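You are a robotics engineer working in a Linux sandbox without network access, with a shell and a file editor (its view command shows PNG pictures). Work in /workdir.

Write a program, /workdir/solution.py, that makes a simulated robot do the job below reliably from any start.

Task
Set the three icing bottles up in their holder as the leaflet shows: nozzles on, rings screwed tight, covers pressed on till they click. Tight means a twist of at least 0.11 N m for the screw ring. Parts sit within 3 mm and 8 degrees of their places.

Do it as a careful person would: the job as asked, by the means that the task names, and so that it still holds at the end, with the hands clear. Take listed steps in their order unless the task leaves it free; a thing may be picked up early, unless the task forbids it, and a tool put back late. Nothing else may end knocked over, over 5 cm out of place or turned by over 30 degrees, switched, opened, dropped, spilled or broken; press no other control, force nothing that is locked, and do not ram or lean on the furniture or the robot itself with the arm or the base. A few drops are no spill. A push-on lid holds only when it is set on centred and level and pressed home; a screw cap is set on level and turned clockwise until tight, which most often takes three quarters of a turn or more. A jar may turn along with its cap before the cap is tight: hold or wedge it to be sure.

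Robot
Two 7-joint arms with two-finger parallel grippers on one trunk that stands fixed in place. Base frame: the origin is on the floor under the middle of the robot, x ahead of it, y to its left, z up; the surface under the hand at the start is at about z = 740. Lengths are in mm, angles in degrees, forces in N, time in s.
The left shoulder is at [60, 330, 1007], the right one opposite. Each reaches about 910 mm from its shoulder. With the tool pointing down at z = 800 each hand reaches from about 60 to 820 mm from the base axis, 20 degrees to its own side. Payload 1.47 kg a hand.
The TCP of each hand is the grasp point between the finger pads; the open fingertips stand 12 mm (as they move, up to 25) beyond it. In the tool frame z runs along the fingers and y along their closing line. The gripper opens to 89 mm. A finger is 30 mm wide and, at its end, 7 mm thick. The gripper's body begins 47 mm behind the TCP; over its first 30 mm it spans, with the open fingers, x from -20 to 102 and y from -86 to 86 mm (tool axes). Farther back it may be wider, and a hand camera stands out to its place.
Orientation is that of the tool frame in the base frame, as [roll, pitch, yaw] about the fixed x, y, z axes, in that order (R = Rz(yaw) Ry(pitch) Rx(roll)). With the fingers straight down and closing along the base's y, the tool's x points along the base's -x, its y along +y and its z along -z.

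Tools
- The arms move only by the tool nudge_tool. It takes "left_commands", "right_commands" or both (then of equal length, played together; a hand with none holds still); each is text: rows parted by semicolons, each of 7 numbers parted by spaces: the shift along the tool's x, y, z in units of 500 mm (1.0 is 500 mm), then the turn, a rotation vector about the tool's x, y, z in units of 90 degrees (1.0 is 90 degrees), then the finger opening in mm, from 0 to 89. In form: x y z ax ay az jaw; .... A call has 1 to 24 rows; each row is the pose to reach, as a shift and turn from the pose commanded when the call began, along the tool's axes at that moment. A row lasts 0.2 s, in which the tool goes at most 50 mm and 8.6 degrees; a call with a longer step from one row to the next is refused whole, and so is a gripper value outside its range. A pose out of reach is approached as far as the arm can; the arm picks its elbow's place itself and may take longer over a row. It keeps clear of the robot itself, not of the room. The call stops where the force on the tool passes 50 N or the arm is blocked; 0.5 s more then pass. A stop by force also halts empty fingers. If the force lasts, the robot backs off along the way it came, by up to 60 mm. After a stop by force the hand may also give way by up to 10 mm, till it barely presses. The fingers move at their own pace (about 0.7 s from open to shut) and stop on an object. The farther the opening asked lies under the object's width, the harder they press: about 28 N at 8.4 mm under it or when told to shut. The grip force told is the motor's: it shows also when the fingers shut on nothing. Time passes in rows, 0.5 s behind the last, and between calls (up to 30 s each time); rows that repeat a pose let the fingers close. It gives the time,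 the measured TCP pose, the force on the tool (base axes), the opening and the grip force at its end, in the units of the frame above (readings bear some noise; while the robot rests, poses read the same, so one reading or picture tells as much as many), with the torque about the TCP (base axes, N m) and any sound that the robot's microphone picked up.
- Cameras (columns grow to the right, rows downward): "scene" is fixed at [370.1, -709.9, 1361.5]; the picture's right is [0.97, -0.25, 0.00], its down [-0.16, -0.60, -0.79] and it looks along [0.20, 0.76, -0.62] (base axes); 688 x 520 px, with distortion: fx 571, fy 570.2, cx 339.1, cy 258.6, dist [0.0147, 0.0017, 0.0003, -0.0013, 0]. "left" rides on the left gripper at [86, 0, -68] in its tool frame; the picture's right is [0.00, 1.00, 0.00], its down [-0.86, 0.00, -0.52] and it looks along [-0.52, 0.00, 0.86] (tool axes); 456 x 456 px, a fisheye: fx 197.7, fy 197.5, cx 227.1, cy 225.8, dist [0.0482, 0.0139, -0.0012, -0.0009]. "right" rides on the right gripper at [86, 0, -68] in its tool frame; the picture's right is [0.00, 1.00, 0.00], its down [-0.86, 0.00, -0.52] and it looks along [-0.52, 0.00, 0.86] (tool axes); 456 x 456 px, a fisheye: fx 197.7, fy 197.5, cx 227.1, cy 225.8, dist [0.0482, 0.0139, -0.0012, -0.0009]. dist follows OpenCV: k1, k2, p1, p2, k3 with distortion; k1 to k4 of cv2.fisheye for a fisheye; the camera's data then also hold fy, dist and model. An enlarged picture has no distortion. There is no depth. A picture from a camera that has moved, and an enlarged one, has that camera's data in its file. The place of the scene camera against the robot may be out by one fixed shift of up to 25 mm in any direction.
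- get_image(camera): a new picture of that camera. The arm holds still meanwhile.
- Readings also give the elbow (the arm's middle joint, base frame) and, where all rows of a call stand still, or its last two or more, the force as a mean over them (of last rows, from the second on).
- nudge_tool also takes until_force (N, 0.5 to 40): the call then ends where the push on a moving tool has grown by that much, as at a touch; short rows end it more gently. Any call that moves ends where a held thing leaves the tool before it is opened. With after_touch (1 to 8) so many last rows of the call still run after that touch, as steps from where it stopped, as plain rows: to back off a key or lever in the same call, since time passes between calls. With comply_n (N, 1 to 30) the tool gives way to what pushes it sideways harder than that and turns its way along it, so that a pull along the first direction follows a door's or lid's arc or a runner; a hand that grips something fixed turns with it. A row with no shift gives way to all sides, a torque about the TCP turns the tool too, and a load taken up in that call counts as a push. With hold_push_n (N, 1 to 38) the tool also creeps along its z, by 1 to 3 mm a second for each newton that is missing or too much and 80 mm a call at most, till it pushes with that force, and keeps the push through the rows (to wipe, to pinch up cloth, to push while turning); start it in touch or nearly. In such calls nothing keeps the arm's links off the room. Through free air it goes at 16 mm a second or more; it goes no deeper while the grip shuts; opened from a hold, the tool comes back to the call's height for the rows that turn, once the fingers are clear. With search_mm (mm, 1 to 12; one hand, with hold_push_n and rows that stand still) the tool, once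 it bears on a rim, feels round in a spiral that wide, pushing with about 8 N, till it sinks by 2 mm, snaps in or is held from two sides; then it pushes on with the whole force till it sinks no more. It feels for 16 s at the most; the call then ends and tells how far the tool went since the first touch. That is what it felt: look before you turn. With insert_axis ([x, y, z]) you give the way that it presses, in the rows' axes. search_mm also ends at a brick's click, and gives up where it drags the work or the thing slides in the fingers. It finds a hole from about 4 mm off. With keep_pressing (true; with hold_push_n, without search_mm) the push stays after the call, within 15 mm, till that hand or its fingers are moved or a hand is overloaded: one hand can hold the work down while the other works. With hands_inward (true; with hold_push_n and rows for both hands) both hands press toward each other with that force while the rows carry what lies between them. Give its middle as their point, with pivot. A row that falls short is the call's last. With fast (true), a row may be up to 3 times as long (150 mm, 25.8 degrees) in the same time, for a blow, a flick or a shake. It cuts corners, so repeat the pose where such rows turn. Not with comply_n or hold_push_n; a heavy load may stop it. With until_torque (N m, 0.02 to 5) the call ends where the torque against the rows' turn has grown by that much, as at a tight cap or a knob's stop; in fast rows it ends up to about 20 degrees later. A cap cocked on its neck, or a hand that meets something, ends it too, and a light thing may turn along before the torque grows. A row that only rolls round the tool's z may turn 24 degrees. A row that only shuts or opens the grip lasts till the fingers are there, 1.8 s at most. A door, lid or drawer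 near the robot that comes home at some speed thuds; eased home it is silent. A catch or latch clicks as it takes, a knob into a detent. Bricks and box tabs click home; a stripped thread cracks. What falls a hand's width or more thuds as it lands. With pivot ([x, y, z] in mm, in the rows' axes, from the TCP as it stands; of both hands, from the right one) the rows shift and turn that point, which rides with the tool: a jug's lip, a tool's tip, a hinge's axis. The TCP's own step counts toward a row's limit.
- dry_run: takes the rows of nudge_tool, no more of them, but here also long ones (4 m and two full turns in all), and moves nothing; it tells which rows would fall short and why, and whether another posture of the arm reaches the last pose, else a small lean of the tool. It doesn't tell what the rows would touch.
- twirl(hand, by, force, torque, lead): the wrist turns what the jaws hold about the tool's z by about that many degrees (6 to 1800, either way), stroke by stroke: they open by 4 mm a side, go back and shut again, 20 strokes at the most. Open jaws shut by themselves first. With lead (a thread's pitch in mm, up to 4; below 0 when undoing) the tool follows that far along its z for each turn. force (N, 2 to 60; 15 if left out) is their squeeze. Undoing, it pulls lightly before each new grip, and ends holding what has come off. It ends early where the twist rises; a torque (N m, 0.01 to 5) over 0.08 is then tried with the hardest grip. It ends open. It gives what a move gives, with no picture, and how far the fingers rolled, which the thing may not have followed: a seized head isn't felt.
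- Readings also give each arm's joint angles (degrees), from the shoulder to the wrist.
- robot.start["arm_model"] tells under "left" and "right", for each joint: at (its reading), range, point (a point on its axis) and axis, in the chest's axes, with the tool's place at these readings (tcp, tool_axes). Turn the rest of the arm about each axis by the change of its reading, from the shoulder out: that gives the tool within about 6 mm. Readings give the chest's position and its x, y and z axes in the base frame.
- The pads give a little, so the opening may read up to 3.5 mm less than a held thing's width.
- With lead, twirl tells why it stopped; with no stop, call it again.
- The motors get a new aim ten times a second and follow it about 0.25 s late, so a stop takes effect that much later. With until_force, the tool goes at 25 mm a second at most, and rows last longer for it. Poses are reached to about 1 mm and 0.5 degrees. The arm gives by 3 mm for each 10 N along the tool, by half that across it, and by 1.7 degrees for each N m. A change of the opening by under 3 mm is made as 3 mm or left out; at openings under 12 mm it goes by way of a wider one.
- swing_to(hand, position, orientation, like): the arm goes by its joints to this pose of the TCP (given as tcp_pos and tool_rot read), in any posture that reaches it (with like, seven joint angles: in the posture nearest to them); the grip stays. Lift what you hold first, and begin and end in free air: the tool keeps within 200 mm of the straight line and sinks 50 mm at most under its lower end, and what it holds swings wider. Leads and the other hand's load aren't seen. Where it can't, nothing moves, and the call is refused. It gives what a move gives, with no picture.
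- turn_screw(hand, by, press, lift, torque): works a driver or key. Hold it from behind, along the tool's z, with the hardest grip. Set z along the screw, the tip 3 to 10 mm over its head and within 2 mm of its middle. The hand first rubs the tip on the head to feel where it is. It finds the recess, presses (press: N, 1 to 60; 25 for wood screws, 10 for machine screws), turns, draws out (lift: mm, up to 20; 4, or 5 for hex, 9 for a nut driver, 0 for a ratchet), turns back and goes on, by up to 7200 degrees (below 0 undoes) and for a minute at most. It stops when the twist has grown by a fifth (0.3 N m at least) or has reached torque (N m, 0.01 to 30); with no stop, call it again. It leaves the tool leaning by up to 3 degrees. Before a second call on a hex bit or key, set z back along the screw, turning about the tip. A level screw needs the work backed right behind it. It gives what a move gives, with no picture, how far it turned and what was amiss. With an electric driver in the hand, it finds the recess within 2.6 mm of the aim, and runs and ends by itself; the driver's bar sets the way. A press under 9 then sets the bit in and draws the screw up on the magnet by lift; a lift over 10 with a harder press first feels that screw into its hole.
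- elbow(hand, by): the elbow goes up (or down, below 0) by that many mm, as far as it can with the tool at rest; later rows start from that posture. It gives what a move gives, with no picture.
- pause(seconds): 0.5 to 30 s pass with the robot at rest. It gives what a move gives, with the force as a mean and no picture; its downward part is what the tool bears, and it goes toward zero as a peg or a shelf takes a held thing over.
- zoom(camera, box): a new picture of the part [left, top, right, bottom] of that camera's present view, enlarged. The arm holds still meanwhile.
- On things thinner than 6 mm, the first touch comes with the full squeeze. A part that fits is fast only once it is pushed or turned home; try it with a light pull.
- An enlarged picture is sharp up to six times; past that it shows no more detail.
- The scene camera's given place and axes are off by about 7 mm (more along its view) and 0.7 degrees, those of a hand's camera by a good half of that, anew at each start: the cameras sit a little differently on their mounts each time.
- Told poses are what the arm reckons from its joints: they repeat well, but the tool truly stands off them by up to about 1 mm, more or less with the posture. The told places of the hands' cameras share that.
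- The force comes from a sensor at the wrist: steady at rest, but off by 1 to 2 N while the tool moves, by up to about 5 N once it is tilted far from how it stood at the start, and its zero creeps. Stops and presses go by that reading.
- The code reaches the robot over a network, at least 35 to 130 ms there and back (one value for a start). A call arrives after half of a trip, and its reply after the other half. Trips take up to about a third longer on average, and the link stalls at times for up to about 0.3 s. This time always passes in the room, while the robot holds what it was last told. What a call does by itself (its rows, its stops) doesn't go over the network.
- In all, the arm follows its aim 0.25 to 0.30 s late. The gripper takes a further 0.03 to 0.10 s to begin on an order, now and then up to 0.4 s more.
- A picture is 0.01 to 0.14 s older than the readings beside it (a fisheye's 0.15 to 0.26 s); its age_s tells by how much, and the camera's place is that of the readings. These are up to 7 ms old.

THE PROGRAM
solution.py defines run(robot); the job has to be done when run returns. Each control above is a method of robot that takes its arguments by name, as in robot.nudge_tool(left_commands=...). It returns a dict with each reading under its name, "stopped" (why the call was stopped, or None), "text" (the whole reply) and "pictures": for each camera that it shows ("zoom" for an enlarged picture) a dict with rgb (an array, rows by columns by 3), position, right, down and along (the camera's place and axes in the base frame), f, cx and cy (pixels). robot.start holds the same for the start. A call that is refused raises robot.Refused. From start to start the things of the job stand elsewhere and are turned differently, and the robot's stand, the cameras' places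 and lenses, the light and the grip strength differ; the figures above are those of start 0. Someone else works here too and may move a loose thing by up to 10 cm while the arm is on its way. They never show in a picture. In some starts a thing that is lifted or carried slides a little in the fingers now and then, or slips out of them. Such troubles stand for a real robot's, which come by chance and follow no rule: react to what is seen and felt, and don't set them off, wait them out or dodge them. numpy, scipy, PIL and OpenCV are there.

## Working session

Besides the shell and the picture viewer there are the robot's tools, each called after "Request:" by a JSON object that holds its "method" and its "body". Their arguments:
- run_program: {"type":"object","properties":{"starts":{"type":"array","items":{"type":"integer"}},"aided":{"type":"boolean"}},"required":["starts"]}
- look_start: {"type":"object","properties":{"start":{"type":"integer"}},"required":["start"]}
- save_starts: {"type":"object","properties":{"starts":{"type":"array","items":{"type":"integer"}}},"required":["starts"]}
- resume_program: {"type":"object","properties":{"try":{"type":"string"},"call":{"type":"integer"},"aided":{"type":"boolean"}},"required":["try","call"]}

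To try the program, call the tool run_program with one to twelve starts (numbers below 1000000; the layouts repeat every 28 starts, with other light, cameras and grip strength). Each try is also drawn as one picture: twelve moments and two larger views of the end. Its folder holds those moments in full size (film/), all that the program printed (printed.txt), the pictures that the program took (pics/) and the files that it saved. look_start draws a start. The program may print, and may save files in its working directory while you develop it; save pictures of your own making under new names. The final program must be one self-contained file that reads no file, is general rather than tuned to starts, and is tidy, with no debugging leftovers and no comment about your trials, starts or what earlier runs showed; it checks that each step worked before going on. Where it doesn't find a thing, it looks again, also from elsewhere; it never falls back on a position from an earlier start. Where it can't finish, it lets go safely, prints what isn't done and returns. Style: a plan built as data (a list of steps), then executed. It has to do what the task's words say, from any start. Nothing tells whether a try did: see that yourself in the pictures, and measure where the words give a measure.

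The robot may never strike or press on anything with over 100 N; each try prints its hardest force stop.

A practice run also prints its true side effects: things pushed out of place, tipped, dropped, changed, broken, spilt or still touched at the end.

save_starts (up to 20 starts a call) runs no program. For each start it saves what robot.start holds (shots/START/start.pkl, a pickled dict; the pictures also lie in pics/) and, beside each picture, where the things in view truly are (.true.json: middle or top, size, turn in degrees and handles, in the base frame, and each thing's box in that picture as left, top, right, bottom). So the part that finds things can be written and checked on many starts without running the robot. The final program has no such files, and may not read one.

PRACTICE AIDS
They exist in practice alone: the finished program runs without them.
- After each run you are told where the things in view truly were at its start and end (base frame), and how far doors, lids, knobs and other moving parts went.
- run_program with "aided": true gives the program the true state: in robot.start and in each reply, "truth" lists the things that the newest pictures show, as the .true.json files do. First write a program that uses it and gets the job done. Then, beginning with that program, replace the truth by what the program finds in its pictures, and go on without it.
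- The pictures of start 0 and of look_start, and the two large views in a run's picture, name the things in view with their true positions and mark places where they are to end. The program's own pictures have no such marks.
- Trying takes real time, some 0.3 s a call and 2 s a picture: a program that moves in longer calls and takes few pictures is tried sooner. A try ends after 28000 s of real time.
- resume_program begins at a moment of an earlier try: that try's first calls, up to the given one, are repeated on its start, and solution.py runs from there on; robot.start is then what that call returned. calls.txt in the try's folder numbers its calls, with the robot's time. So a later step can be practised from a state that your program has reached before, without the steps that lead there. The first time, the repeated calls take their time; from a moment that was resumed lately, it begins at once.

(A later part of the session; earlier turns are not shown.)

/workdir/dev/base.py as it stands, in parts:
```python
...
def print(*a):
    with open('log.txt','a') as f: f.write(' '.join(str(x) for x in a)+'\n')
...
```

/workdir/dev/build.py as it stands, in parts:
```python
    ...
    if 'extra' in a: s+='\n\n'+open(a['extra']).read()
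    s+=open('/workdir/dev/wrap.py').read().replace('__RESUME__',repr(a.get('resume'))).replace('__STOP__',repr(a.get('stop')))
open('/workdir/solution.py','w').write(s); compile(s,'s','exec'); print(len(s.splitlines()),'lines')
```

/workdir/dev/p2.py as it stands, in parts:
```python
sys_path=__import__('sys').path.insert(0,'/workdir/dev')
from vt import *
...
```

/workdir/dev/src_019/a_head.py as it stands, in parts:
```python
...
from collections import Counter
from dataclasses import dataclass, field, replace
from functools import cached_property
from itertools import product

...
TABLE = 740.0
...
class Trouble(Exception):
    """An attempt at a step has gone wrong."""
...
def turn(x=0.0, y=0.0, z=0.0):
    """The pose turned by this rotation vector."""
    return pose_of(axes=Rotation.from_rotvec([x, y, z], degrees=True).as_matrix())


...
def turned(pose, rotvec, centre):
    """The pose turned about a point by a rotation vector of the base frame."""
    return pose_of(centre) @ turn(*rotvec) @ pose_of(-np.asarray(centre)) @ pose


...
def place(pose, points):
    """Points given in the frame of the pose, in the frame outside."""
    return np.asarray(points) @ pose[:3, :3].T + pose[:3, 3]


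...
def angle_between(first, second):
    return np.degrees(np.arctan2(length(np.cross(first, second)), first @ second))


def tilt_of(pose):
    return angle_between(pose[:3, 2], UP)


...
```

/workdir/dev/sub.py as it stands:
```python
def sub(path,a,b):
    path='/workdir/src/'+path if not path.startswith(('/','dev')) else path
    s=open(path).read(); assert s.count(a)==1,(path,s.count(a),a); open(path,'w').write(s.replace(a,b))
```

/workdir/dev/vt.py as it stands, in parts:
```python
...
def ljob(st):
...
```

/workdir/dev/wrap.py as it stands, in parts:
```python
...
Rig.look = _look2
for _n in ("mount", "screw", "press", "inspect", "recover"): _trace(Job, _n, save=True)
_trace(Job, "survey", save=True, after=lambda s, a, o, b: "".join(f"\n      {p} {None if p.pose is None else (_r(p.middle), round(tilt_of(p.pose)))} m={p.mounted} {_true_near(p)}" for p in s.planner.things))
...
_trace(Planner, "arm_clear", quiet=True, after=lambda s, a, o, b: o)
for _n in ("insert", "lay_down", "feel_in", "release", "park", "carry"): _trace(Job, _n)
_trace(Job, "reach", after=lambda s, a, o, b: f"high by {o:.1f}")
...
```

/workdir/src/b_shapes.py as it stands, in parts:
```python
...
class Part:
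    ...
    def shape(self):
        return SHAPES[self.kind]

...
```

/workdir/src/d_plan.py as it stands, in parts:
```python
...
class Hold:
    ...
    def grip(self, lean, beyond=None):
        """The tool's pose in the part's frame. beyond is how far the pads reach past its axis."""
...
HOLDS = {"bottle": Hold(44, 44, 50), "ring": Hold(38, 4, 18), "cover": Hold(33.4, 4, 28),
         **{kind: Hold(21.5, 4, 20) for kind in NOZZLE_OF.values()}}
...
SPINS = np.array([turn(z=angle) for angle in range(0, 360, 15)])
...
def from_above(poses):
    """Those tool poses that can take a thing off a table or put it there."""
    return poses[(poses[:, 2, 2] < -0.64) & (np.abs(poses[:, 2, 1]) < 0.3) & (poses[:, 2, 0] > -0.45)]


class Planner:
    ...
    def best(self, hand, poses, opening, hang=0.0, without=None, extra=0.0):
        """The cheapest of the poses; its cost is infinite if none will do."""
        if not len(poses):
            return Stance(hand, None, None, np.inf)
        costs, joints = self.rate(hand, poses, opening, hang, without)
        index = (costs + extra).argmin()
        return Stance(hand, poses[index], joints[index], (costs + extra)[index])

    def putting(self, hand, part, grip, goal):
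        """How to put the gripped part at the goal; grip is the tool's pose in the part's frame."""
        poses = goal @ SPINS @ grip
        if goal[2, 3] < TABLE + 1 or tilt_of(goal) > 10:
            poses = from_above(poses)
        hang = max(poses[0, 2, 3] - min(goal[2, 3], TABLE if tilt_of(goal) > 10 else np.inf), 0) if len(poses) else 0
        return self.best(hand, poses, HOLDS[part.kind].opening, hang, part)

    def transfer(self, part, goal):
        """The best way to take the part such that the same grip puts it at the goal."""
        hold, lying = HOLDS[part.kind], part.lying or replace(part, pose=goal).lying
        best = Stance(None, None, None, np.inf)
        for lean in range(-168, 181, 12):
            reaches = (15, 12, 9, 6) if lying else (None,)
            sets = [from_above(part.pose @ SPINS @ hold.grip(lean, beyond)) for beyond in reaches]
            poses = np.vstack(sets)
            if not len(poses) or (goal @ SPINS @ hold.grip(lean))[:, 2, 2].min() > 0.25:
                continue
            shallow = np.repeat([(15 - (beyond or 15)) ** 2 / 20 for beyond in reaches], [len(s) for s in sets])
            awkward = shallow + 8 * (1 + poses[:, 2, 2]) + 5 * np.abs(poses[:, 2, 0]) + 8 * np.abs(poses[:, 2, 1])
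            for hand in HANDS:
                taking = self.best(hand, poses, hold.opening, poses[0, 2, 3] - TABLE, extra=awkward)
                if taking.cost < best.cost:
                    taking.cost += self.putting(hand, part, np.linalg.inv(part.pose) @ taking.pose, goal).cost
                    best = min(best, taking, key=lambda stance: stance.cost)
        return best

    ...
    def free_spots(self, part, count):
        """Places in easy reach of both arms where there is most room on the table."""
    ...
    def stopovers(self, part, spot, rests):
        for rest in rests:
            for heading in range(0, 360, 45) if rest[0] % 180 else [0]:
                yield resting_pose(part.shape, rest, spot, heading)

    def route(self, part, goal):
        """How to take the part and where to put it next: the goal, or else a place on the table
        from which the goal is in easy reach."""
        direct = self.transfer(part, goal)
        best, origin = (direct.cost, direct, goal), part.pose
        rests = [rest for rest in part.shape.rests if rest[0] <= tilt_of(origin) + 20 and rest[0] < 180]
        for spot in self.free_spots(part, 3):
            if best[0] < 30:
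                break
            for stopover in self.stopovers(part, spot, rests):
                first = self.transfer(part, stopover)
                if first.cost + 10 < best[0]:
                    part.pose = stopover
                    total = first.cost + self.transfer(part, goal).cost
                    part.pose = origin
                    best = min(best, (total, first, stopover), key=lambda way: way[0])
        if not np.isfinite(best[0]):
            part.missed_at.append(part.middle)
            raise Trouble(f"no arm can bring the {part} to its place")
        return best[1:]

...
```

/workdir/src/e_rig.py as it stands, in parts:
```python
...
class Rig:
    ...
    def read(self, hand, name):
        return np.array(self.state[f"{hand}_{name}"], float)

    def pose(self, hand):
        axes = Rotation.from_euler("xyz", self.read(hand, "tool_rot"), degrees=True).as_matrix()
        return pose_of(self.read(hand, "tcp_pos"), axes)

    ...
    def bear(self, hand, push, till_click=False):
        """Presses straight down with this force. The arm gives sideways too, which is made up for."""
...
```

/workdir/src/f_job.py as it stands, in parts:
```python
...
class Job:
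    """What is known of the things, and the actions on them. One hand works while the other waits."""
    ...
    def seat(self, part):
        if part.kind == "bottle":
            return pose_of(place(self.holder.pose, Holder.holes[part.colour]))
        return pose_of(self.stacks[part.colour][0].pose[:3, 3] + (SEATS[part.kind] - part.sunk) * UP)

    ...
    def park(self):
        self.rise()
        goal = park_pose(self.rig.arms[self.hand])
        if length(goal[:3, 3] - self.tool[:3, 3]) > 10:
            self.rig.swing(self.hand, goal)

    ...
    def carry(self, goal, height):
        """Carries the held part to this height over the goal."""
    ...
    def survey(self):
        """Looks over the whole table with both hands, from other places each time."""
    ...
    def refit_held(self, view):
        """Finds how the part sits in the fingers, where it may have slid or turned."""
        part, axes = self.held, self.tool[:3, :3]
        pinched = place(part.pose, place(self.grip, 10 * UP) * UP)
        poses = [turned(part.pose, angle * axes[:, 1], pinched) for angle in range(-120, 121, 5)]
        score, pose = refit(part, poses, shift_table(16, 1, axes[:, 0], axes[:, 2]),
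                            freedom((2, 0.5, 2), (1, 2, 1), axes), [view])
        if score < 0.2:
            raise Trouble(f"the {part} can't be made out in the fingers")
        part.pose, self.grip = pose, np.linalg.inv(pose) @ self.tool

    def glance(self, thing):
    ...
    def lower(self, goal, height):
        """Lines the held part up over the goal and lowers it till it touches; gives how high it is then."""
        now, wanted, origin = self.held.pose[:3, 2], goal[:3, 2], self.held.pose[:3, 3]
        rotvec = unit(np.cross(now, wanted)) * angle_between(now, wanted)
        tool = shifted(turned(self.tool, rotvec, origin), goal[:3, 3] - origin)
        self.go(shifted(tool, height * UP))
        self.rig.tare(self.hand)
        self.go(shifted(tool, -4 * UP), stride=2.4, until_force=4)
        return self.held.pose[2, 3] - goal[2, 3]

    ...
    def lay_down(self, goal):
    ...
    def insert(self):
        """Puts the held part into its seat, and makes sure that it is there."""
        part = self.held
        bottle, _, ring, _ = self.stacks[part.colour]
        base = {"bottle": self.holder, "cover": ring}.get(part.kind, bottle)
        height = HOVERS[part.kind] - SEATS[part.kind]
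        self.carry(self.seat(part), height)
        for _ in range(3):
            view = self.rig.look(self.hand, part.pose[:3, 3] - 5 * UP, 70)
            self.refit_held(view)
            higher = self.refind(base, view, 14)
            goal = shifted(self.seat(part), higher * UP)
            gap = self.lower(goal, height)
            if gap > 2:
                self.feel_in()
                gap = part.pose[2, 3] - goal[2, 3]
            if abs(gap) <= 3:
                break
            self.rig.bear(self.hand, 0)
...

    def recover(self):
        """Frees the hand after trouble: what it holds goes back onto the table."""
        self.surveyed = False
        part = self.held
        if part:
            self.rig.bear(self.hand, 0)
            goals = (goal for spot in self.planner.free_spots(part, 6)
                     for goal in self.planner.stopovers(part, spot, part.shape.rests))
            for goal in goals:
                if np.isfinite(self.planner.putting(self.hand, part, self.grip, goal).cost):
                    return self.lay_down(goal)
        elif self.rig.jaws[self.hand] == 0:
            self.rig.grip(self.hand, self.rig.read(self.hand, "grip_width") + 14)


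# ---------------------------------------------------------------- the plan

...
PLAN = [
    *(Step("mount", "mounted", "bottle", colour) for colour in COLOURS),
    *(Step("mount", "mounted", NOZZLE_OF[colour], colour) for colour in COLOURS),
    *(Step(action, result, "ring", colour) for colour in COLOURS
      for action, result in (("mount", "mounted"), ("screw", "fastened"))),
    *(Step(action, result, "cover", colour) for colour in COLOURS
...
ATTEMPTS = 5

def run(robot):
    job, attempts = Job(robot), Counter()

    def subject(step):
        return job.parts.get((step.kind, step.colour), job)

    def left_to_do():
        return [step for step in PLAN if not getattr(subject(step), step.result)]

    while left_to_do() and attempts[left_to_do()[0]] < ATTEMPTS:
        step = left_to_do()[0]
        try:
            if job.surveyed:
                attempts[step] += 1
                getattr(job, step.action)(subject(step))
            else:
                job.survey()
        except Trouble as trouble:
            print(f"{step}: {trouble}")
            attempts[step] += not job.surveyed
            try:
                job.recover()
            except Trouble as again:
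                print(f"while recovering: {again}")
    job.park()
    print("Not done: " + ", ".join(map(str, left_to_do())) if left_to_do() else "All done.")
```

```bash
cd /workdir && ls runs | tr '\n' ' ' | cut -c1-1500; echo; grep -l "left the tool" runs/*/log.txt runs/*/printed.txt runs/*/calls.txt 2>/dev/null; for f in $(grep -l "left the tool" runs/*/log.txt); do echo $f; grep -B3 "left the tool" $f | grep "nudge\|swing" | sed -E 's/ q= \[[^]]*\]//; s/F=.*w=/w=/' | cut -c1-190; done; echo; grep -c "w= [1-9][0-9.]* [01]\.[0-9] .*" runs/019_start13/log.txt
```

```text
003_start1 004_start1 005_start0 006_start0 007_start0 008_start0 009_start0 010_start0 011_start0 012_start0 013_start28 013_start29 013_start30 013_start31 014_start33 014_start35 014_start37 014_start40 014_start43 014_start47 014_start49 014_start54 015_start0 016_start0 016_start1 016_start2 016_start3 017_start1 018_start10 018_start11 018_start4 018_start5 018_start6 018_start7 018_start8 018_start9 019_start12 019_start13 019_start14 019_start15 019_start16 019_start17 019_start18 019_start19 019_start20 019_start21 019_start22 019_start23 

runs/016_start0/log.txt
runs/018_start7/log.txt
runs/019_start12/log.txt
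runs/019_start17/log.txt
runs/016_start0/log.txt
    #50 98.2 nudge l n=1 d=[0.0, 0.0, -0.0] a=[0.0, -0.0, -0.0] j=0  p= [716.0, 155.9, 809.2] [-180.0, -12.0, -15.4] w= 44.1 27.3  
    #51 100.1 nudge l n=5 d=[36.5, 0.0, -171.5] a=[0.0, -0.0, -0.0] j=0  p= [716.0, 156.0, 985.7] [180.0, -12.4, -15.4] w= 0.0 20.7 STOP stopped in row 5 (left hand): the held thing left the
runs/018_start7/log.txt
      #36 55.8 nudge l n=1 d=[0.0, 0.0, -18.0] a=[-0.0, -0.0, -0.0] j=0  p= [394.8, -25.7, 825.2] [-180.0, 0.0, -45.3] w= 44.1 23.4  
      #37 57.2 nudge l n=9 d=[-98.4, -154.8, -29.9] a=[-0.0, 0.1, -15.1] j=0  p= [418.0, 75.2, 854.5] [179.7, -0.2, -36.7] w= 24.9 23.5 STOP stopped in row 6 (left hand): the held thing left
      #74 111.5 nudge l n=1 d=[-0.1, 0.1, -40.5] a=[-0.0, -0.0, -0.0] j=0  p= [413.6, 34.3, 847.8] [180.0, 0.1, 0.0] w= 43.5 24.4  
      #75 113.4 nudge l n=9 d=[23.0, -117.6, -7.4] a=[-0.2, -0.1, 30.0] j=0  p= [426.0, 90.5, 859.0] [179.3, -0.1, -14.3] w= 16.5 24.1 STOP stopped in row 5 (left hand): the held thing left 
runs/019_start12/log.txt
      #69 95.8 nudge r n=1 d=[3.8, 0.0, -17.6] a=[0.0, 0.0, -0.0] j=0  p= [591.9, 143.9, 826.4] [179.9, -12.3, 45.0] w= 43.5 27.6  
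      #70 97.3 nudge r n=13 d=[-80.9, 271.7, -48.6] a=[-6.4, -0.2, 29.3] j=0  p= [642.0, 45.1, 862.4] [179.8, -12.4, 33.3] w= 0.0 22.1 STOP stopped in row 6 (right hand): the held thing left
      #418 603.9 nudge r n=1 d=[3.7, -0.1, -17.6] a=[-0.0, -0.0, -0.0] j=0  p= [343.7, -17.8, 787.4] [-179.6, -11.9, 14.8] w= 38.0 27.6  
      #419 605.8 nudge r n=18 d=[362.7, 186.8, -58.6] a=[-0.1, 0.0, -0.0] j=0  p= [477.0, -50.4, 878.6] [177.8, -13.0, 13.5] w= 0.0 22.5 STOP stopped in row 7 (right hand): the held thing le
runs/019_start17/log.txt
      #105 142.1 nudge l n=1 d=[-0.1, 0.0, -18.0] a=[0.0, 0.0, 0.0] j=0  p= [447.7, 247.5, 787.0] [179.9, 0.2, -15.3] w= 21.2 27.6  
      #106 143.9 nudge l n=13 d=[236.9, 99.9, -108.0] a=[0.1, -0.1, 45.0] j=0  p= [556.8, 161.5, 819.8] [-180.0, 0.0, -39.3] w= 0.0 21.5 STOP stopped in row 8 (left hand): the held thing lef

186
```

```bash
cd /workdir && for f in runs/01[89]_start*/log.txt; do echo -n "$f: "; grep -E "j=0 .*w= (2[01]|3[2-8]|4[34])\.[0-9] ([0-9]|1[0-9])\.[0-9] " $f | sed -E 's/ *(#[0-9]+).*w= ([0-9.]+ [0-9.]+).*/\1 w=\2;/' | tr '\n' ' '; grep "refit_held" $f | awk '{ if (match($0,/tool=\[[^]]*\]/)) { s=substr($0,RSTART+6,RLENGTH-7); split(s,a,", "); d=sqrt(a[1]^2+a[3]^2); if (d>2.5) printf(" [slid %.0f]", d) } }'; echo; done
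```

```text
runs/018_start10/log.txt: 
runs/018_start11/log.txt:  [slid 4]
runs/018_start4/log.txt:  [slid 3]
runs/018_start5/log.txt: 
runs/018_start6/log.txt: 
runs/018_start7/log.txt: 
runs/018_start8/log.txt: 
runs/018_start9/log.txt: 
runs/019_start12/log.txt:  [slid 3] [slid 9] [slid 6] [slid 4]
runs/019_start13/log.txt: #361 w=33.1 0.0;  [slid 11] [slid 3] [slid 31]
runs/019_start14/log.txt:  [slid 3]
runs/019_start15/log.txt:  [slid 13] [slid 8]
runs/019_start16/log.txt: #124 w=21.6 0.5;  [slid 4] [slid 4] [slid 3]
runs/019_start17/log.txt: 
runs/019_start18/log.txt:  [slid 4]
runs/019_start19/log.txt:  [slid 4]
runs/019_start20/log.txt: 
runs/019_start21/log.txt: 
runs/019_start22/log.txt: 
runs/019_start23/log.txt: 
```

```bash
cd /workdir && python3 - <<'E'
import sys; sys.path.insert(0,'/workdir/dev')
from sub import sub
sub('d_plan.py','''    return poses[(poses[:, 2, 2] < -0.64) & (np.abs(poses[:, 2, 1]) < 0.3) & (poses[:, 2, 0] > -0.45)]
''','''    return poses[(poses[:, 2, 2] < -0.42) & (np.abs(poses[:, 2, 1]) < 0.3) & (poses[:, 2, 0] > -0.62)]


def flatness(poses):
    """The cost of tool poses that lean so far as to bring the hand close to the table."""
    return 15 * ((poses[:, 2, 2] > -0.64) | (poses[:, 2, 0] < -0.45))
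''')
sub('d_plan.py','''        poses = goal @ SPINS @ grip
        if goal[2, 3] < TABLE + 1 or tilt_of(goal) > 10:
            poses = from_above(poses)
        hang = max(poses[0, 2, 3] - min(goal[2, 3], TABLE if tilt_of(goal) > 10 else np.inf), 0) if len(poses) else 0
        return self.best(hand, poses, HOLDS[part.kind].opening, hang, part)
''','''        poses, bottom = goal @ SPINS @ grip, place(goal, part.shape.hull)[:, 2].min()
        on_table = bottom < TABLE + 1 or tilt_of(goal) > 10
        poses = from_above(poses) if on_table else poses
        hang = (poses[:, 2, 3] - bottom).max(initial=0)
        return self.best(hand, poses, HOLDS[part.kind].opening, hang, part, on_table * flatness(poses))
''')
sub('d_plan.py','''            awkward = shallow + 8 * (1 + poses[:, 2, 2]) + 5 * np.abs(poses[:, 2, 0]) + 8 * np.abs(poses[:, 2, 1])
''','''            awkward = shallow + flatness(poses) + 8 + np.abs(poses[:, 2, :3]) @ (5, 8, -8)
''')
sub('f_job.py','''        """Finds how the part sits in the fingers, where it may have slid or turned."""''','''        """Finds how the part sits in the fingers, where it may have slid or turned; gives whether it did."""''')
sub('f_job.py','''        if score < 0.2:
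            raise Trouble(f"the {part} can't be made out in the fingers")
        part.pose, self.grip = pose, np.linalg.inv(pose) @ self.tool
''','''        if score > 0.2:
            part.pose, self.grip = pose, np.linalg.inv(pose) @ self.tool
        return score > 0.2
''')
sub('f_job.py','''            self.refit_held(view)
            higher''','''            if not self.refit_held(view):
                raise Trouble(f"the {part} can't be made out in the fingers")
            higher''')
sub('f_job.py','''        now, wanted, origin = self.held.pose[:3, 2], goal[:3, 2], self.held.pose[:3, 3]
''','''        if angle_between(self.held.pose[:3, 2], goal[:3, 2]) > 12:
            self.carry(goal, height)
        now, wanted, origin = self.held.pose[:3, 2], goal[:3, 2], self.held.pose[:3, 3]
''')
s=open('src/f_job.py').read()
a=s.index('    def recover(self):'); b=s.index('# ---------------------------------------------------------------- the plan')
s=s[:a]+'''    def let_go(self):
        """Frees the hand: what it holds goes back onto the table."""
        part = self.held
        if part:
            self.rig.bear(self.hand, 0)
            for goal in islice(self.planner.refuges(self.hand, part, self.grip), 4):
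                with suppress(Trouble):
                    self.lay_down(goal)
                if not self.held:
                    return
            raise Trouble(f"the {part} can't be put down")
        if self.hand and self.rig.jaws[self.hand] == 0:
            self.rig.grip(self.hand, self.rig.read(self.hand, "grip_width") + 14)

    def take_stock(self):
        self.let_go()
        self.survey()

    def withdraw(self):
        self.let_go()
        self.park()


'''+s[b:]
a=s.index('def run(robot):')
s=s[:a]+'''def run(robot):
    job, attempts = Job(robot), Counter()

    def subject(step):
        return job.parts.get((step.kind, step.colour), job)

    def undone():
        return [step for step in PLAN if not getattr(subject(step), step.result)]

    def next_step():
        given_up = {step.colour for step in undone() if attempts[step] >= ATTEMPTS}
        return next((step for step in undone() if step.colour not in given_up), None)

    def attempt(label, action, *arguments):
        try:
            action(*arguments)
            return True
        except Trouble as trouble:
            print(f"{label}: {trouble}")
            job.surveyed = False
            return False

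    while step := next_step():
        if job.surveyed:
            attempts[step] += 1
            attempt(step, getattr(job, step.action), subject(step))
        elif not any(attempt("taking stock", job.take_stock) for _ in range(3)):
            break
    attempt("withdrawing", job.withdraw)
    print("Not done: " + ", ".join(map(str, undone())) if undone() else "All done.")
'''
open('src/f_job.py','w').write(s)
sub('d_plan.py','''    def route(self, part, goal):''','''    def refuges(self, hand, part, grip):
        """Poses in which the gripped part can be put on the table, one for each free place. Those in
        which it stays come first, then those from which it tips over."""
        tipping = [(tilt, 6 - place(turn(y=tilt), part.shape.hull)[:, 2].min()) for tilt in range(15, 180, 25)]
        for rests, spot in product((part.shape.rests, tipping), list(self.free_spots(part, 5))):
            yield from islice((goal for goal in self.stopovers(part, spot, rests)
                               if np.isfinite(self.putting(hand, part, grip, goal).cost)), 1)

    def route(self, part, goal):''')
sub('a_head.py','from itertools import product','from itertools import islice, product')
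sub('a_head.py','from dataclasses import','from contextlib import suppress\nfrom dataclasses import')
sub('dev/wrap.py','"inspect", "recover"): _trace','"inspect", "take_stock", "withdraw"): _trace')
sub('dev/wrap.py','("insert", "lay_down",','("let_go", "insert", "lay_down",')
E
cat dev/p2.py; cat > /tmp/c8.py <<'E'
import sys; sys.path.insert(0,'/workdir/dev')
from vt import *
job=ljob('019_start13/state0393.pkl'); p=job.parts['cover','red']
for i in range(3):
    t=time.time(); seat=job.seat(p); st,goal=job.planner.route(p,seat)
    print(f'{time.time()-t:.0f}s',st.hand,round(st.cost),'lean',round(180-tilt_of(st.pose)),round(st.pose[2,0],2),goal is seat,round(tilt_of(goal)),goal[:3,3].round())
    if goal is seat: break
    p.pose=goal
E
python3 /tmp/c8.py
```

```text
sys_path=__import__('sys').path.insert(0,'/workdir/dev')
from vt import *
exec(open('/tmp/p1.py').read().split('def sim')[0].split('from vt import *')[1])
def sim(s,P):
    st=pickle.load(open(f'shots/{s}/start.pkl','rb')); pl=Planner({h:Arm(h,st) for h in HANDS},P); pl.note_bounds(); o=[]; t=time.time()
    for kinds in (('bottle',),('round','star','grass'),('ring',),('cover',)):
        for p in P:
            if p.kind not in kinds: continue
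            goal=pose_of(place(P[0].pose,Holder.holes[p.colour]+(0,0,SEAT[p.kind])))
            for leg in range(3):
                try: tk,to=pl.route(p,goal)
                except Trouble as e: o.append(f'FAIL {p}'); break
                g=np.linalg.inv(p.pose)@tk.pose; put=pl.putting(tk.hand,p,g,to)
                w=pl.low_way(tk,replace(put,pose=shifted(put.pose,(HOVERS[p.kind]-SEATS[p.kind] if to is goal else 20)*UP)),p)
                hs=None if w is None else [place(x@np.linalg.inv(g),p.shape.rims[0])[:,2].min()-740 for x in w]
                o.append(f"{p.kind[0]}{tk.hand[0].upper()}{lean(tk.pose)}"+f":{tk.cost:.0f}"+('' if to is goal else '*')+('(swing)' if w is None else f"({len(w)};{hs[0]:.0f},{max(hs):.0f})")); p.pose=to
                if to is goal: break
            p.pose=goal
            if p.kind=='ring': p.pose=shifted(goal,(0,0,-7.5))
    print(s,' '.join(o),f'{time.time()-t:.0f}s',flush=True)
for s in map(int,sys.argv[1:]):
    try: P=layout(s)
    except AssertionError: print(s,'skip'); continue
    sim(s,P)
71s left 25 lean 36 -0.59 False 96 [489. -95. 758.]
1s left 10 lean 0 -0.0 True 0 [622.  23. 844.]
```

```bash
cd /workdir; ls; ls src dev; wc -l src/*; cat dev/build.py; cat dev/wrap.py
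```

```text
dev
log.txt
pics
runs
shots
solution.py
src
start0
dev:
am.py
base.py
build.py
e1.py
e2.py
e3.py
e4.py
e5.py
e6.py
grid.py
h1.py
heldset.pkl
heldset.py
lg.sh
lint.py
mont.py
p1.py
p2.py
rep.py
rimstat.py
s1.py
s2.py
s3.py
src_018
src_019
sub.py
sv.py
tiles.py
vt.py
wrap.py

src:
a_head.py
b_shapes.py
c_vision.py
d_arm.py
d_plan.py
e_rig.py
f_job.py
   89 src/a_head.py
  225 src/b_shapes.py
  343 src/c_vision.py
   59 src/d_arm.py
  277 src/d_plan.py
  129 src/e_rig.py
  508 src/f_job.py
 1630 total
"""build.py [final] [resume=PATH] [stop=TEXT] [extra=FILE]"""
import sys,glob
a=dict((x.split('=',1)+[True])[:2] for x in sys.argv[1:])
s=''.join(open(f).read() for f in sorted(glob.glob('/workdir/src/[a-z]_*.py')))
if 'final' not in a:
    if 'extra' in a: s+='\n\n'+open(a['extra']).read()
    s+=open('/workdir/dev/wrap.py').read().replace('__RESUME__',repr(a.get('resume'))).replace('__STOP__',repr(a.get('stop')))
open('/workdir/solution.py','w').write(s); compile(s,'s','exec'); print(len(s.splitlines()),'lines')


# ======== dev only ========
import pickle as _pk, time as _tm, traceback as _tb
RESUME = __RESUME__
STOP_AT = __STOP__
_log = open("log.txt", "w", buffering=1)
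_G = dict(n=0, t=0.0, depth=0, looks=0, job=None, truth=None, cmd={})
def _L(*a): print("  " * _G["depth"] + " ".join(str(x) for x in a), file=_log)
def _r(v, n=1): return np.round(np.asarray(v, float), n).tolist()
_ORDER = [("holder", "wooden"), ("bottle", "red"), ("round", "red"), ("bottle", "blue"), ("star", "blue"), ("bottle", "green"), ("grass", "green"),
          ("ring", "red"), ("cover", "red"), ("ring", "blue"), ("cover", "blue"), ("ring", "green"), ("cover", "green")]
def _true_near(part):
    key = {"holder": "holder", "bottle": "icing bottle", "ring": "screw ring", "cover": "nozzle cover"}.get(part.kind, part.kind + " nozzle")
    th = [t for t in (_G["truth"] or []) if key in t["name"]]
    if not th or part.pose is None: return ""
    t = min(th, key=lambda t: length(np.array(t["centre"]) - part.middle))
    return f"err={_r(part.middle - t['centre'])} ttilt={t.get('tilt')}"
class _Robot:
    def __init__(s, robot): s._r = robot; s.start = robot.start; s.Refused = robot.Refused
    def __getattr__(s, name):
        def f(**k):
            try: r = getattr(s._r, name)(**k)
            except s.Refused as e:
                _L("REFUSED", name, e, k); raise
            _G["n"] += 1; _G["t"] = r.get("time", _G["t"])
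            if "truth" in r: _G["truth"] = r["truth"]
            h = k.get("hand") or ("left" if "left_commands" in k else "right" if "right_commands" in k else None)
            if h:
                rows = k.get(h + "_commands", "")
                last = [float(v) for v in rows.split(";")[-1].split()] if rows else None
                opt = {a: b for a, b in k.items() if not a.endswith("commands") and a not in ("hand", "position", "orientation", "like", "insert_axis")}
                _L(f"#{_G['n']} {_G['t']:.1f} {name[:5]} {h[0]}", f"n={rows.count(';') + 1} d={_r(np.array(last[:3]) * 500)} a={_r(np.array(last[3:6]) * 90)} j={last[6]:.0f}" if rows else f"to={_r(k['position'])} like={[round(v) for v in k['like']]}", opt or "",
                   "p=", r[h + "_tcp_pos"], r[h + "_tool_rot"], "F=", r[h + "_ft_force"], "T=", r[h + "_wrist_torque"], "w=", r[h + "_grip_width"], r[h + "_finger_force"], "q=", [round(v) for v in r[h + "_joint angles"]],
                   ("STOP " + r["stopped"][:90]) if r.get("stopped") else "", ("HEARD " + str(r["heard"])) if r.get("heard") else "")
                if "search_mm" in k: _L("TEXT", r["text"][:400].replace("\n", " | "), {a: b for a, b in r.items() if not a.startswith(("left_", "right_", "chest", "text", "truth", "pictures"))})
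            return r
        return f
def _state(job):
    rig = job.rig
    return dict(parts=[(p.pose, p.mounted, p.fastened, p.missed_at, p.sunk, p.lost_at) for p in job.planner.things], bounds=job.planner.bounds, corr=rig.corrections, jaws=rig.jaws,
                held=job.planner.things.index(job.held) if job.held else None, grip=job.grip, hand=job.hand, flags=(job.surveys, job.surveyed, job.inspected),
                state={k: v for k, v in rig.state.items() if k != "pictures"}, start=_G["start"], n=_G["n"], unloaded=rig.unloaded)
def _restore(job, d):
    for p, v in zip(job.planner.things, d["parts"]): p.pose, p.mounted, p.fastened, p.missed_at, p.sunk, p.lost_at = (*v, None)[:6]
    job.planner.bounds = d["bounds"]; job.rig.jaws = d["jaws"]; job.rig.state.update(d["state"]); job.rig.unloaded = d["unloaded"]
    for h in HANDS: job.rig.corrections[h][:] = d["corr"][h]
    job.held = None if d["held"] is None else job.planner.things[d["held"]]; job.grip = d["grip"]; job.hand = d["hand"]
    job.surveys, job.surveyed, job.inspected = d["flags"]
class _Stop(BaseException): pass
def _trace(cls, name, after=None, save=False, quiet=False):
    old = getattr(cls, name)
    def f(self, *a, **k):
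        if save and _G["depth"] == 0:
            _pk.dump(_state(self), open(f"state{_G['n']:04d}.pkl", "wb"))
            if STOP_AT and STOP_AT in f"{name} {a[0] if a else ''}": raise _Stop
        label = f"{name}({', '.join(str(x) for x in a if isinstance(x, (Part, int, float)) and (name != 'refind' or isinstance(x, Part)))})"
        if not quiet: _L(("== " if _G["depth"] == 0 else "") + label, f"[call {_G['n']}, t={_G['t']:.0f}]" if _G["depth"] == 0 else "")
        before = a[0].pose if a and isinstance(a[0], Part) else self.held.pose if getattr(self, "held", None) else None
        _G["depth"] += 1
        try: out = old(self, *a, **k)
        except Trouble as e:
            _L("TROUBLE in", label, e, _G.get("like") if quiet else ""); raise
        finally: _G["depth"] -= 1
        if after: _L("->", label, after(self, a, out, before))
        return out
    setattr(cls, name, f)
_support = support
def support(*a):
    v = _support(*a); _G["like"] = round(float(v), 2); return v
_refit = refit
def refit(*a):
    v = _refit(*a); _G["like"] = round(float(v[0]), 2); return v
_look = Rig.look
def _look2(self, hand, point, radius):
    v = _look(self, hand, point, radius); _G["looks"] += 1; _G["view"] = v
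    pic = dict(self.reply["pictures"]["zoom"]); pic["rgb"] = cv2.imencode(".png", pic["rgb"])[1]
    _pk.dump(dict(pic=pic, hand=hand, aim=point, pose=self.pose(hand), w=self.read(hand, "grip_width"), job=_state(_G["job"]), truth=_G["truth"]), open(f"view{_G['n']:04d}.pkl", "wb"))
    _L(f"#{_G['n']} look {hand[0]} r={radius:.0f} px={v.pixel:.2f} age={pic.get('age_s')}")
    return v
Rig.look = _look2
for _n in ("mount", "screw", "press", "inspect", "take_stock", "withdraw"): _trace(Job, _n, save=True)
_trace(Job, "survey", save=True, after=lambda s, a, o, b: "".join(f"\n      {p} {None if p.pose is None else (_r(p.middle), round(tilt_of(p.pose)))} m={p.mounted} {_true_near(p)}" for p in s.planner.things))
_trace(Job, "take", after=lambda s, a, o, b: f"{_true_near(a[0])} tilt={tilt_of(a[0].pose):.1f} corr={_r(s.rig.corrections[s.hand][:3, 3])}")
_trace(Planner, "low_way", quiet=True, after=lambda s, a, o, b: o and [round(p[2, 3]) for p in o[::3]])
_trace(Planner, "arm_clear", quiet=True, after=lambda s, a, o, b: o)
for _n in ("let_go", "insert", "lay_down", "feel_in", "release", "park", "carry"): _trace(Job, _n)
_trace(Job, "reach", after=lambda s, a, o, b: f"high by {o:.1f}")
_trace(Job, "lower", after=lambda s, a, o, b: f"gap {o:.1f}", quiet=True)
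_trace(Job, "click_home", after=lambda s, a, o, b: a[0].fastened, quiet=True)
_trace(Job, "refind", quiet=True, after=lambda s, a, o, b: f"like={_G['like']} moved={_r(a[0].pose[:3, 3] - b[:3, 3])} {_true_near(a[0])}")
_trace(Job, "sits", quiet=True, after=lambda s, a, o, b: f"{o} like={_G['like']} off={o and _r(a[0].pose[:3, 3] - s.seat(a[0])[:3, 3])} {_true_near(a[0])}")
_trace(Job, "refit_held", quiet=True, after=lambda s, a, o, b: f"sup={support(s.held.shape, s.held.pose, [a[0]]):.2f} moved={_r(s.held.pose[:3, 3] - b[:3, 3])} tool={_r((s.held.middle - place(b, s.held.shape.middle)) @ s.tool[:3, :3])} turn={_r(rotvec_between(b, s.held.pose) @ s.tool[:3, :3])} {_true_near(s.held)}")
_trace(Rig, "twist", quiet=True, after=lambda s, a, o, b: f"{o:.3f}")
_trace(Planner, "route", quiet=True, after=lambda s, a, o, b: f"{o[0].hand} cost={o[0].cost:.0f} lean={180 - tilt_of(o[0].pose):.0f} direct={o[1] is a[1]}")
_trace(Planner, "sweep", quiet=True, after=lambda s, a, o, b: f"{o[0].hand} cost={o[0].cost:.0f} lean={180 - tilt_of(o[0].pose):.0f} angle={o[1]}")
_init = Job.__init__
def _init2(self, robot):
    _G["job"] = self
    if RESUME:
        d = _pk.load(open(RESUME, "rb")); now = robot.start; robot.start = _G["start"] = d["start"]; _G["n"] = d["n"]
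        _init(self, robot); _restore(self, d); self.rig.state.update({k: v for k, v in now.items() if k != "pictures"})
    else:
        st = dict(robot.start); st["pictures"] = {h: {**st["pictures"][h], "rgb": [0] * len(st["pictures"][h]["rgb"])} for h in HANDS}; _G["start"] = st
        _init(self, robot)
Job.__init__ = _init2
_run = run
def run(robot):
    t = _tm.time()
    try: _run(_Robot(robot))
    except _Stop: _L("stopped as asked")
    except Exception: _L(_tb.format_exc()); raise
    finally: _L(f"END calls={_G['n']} sim={_G['t']:.0f} real={_tm.time() - t:.0f}")
```

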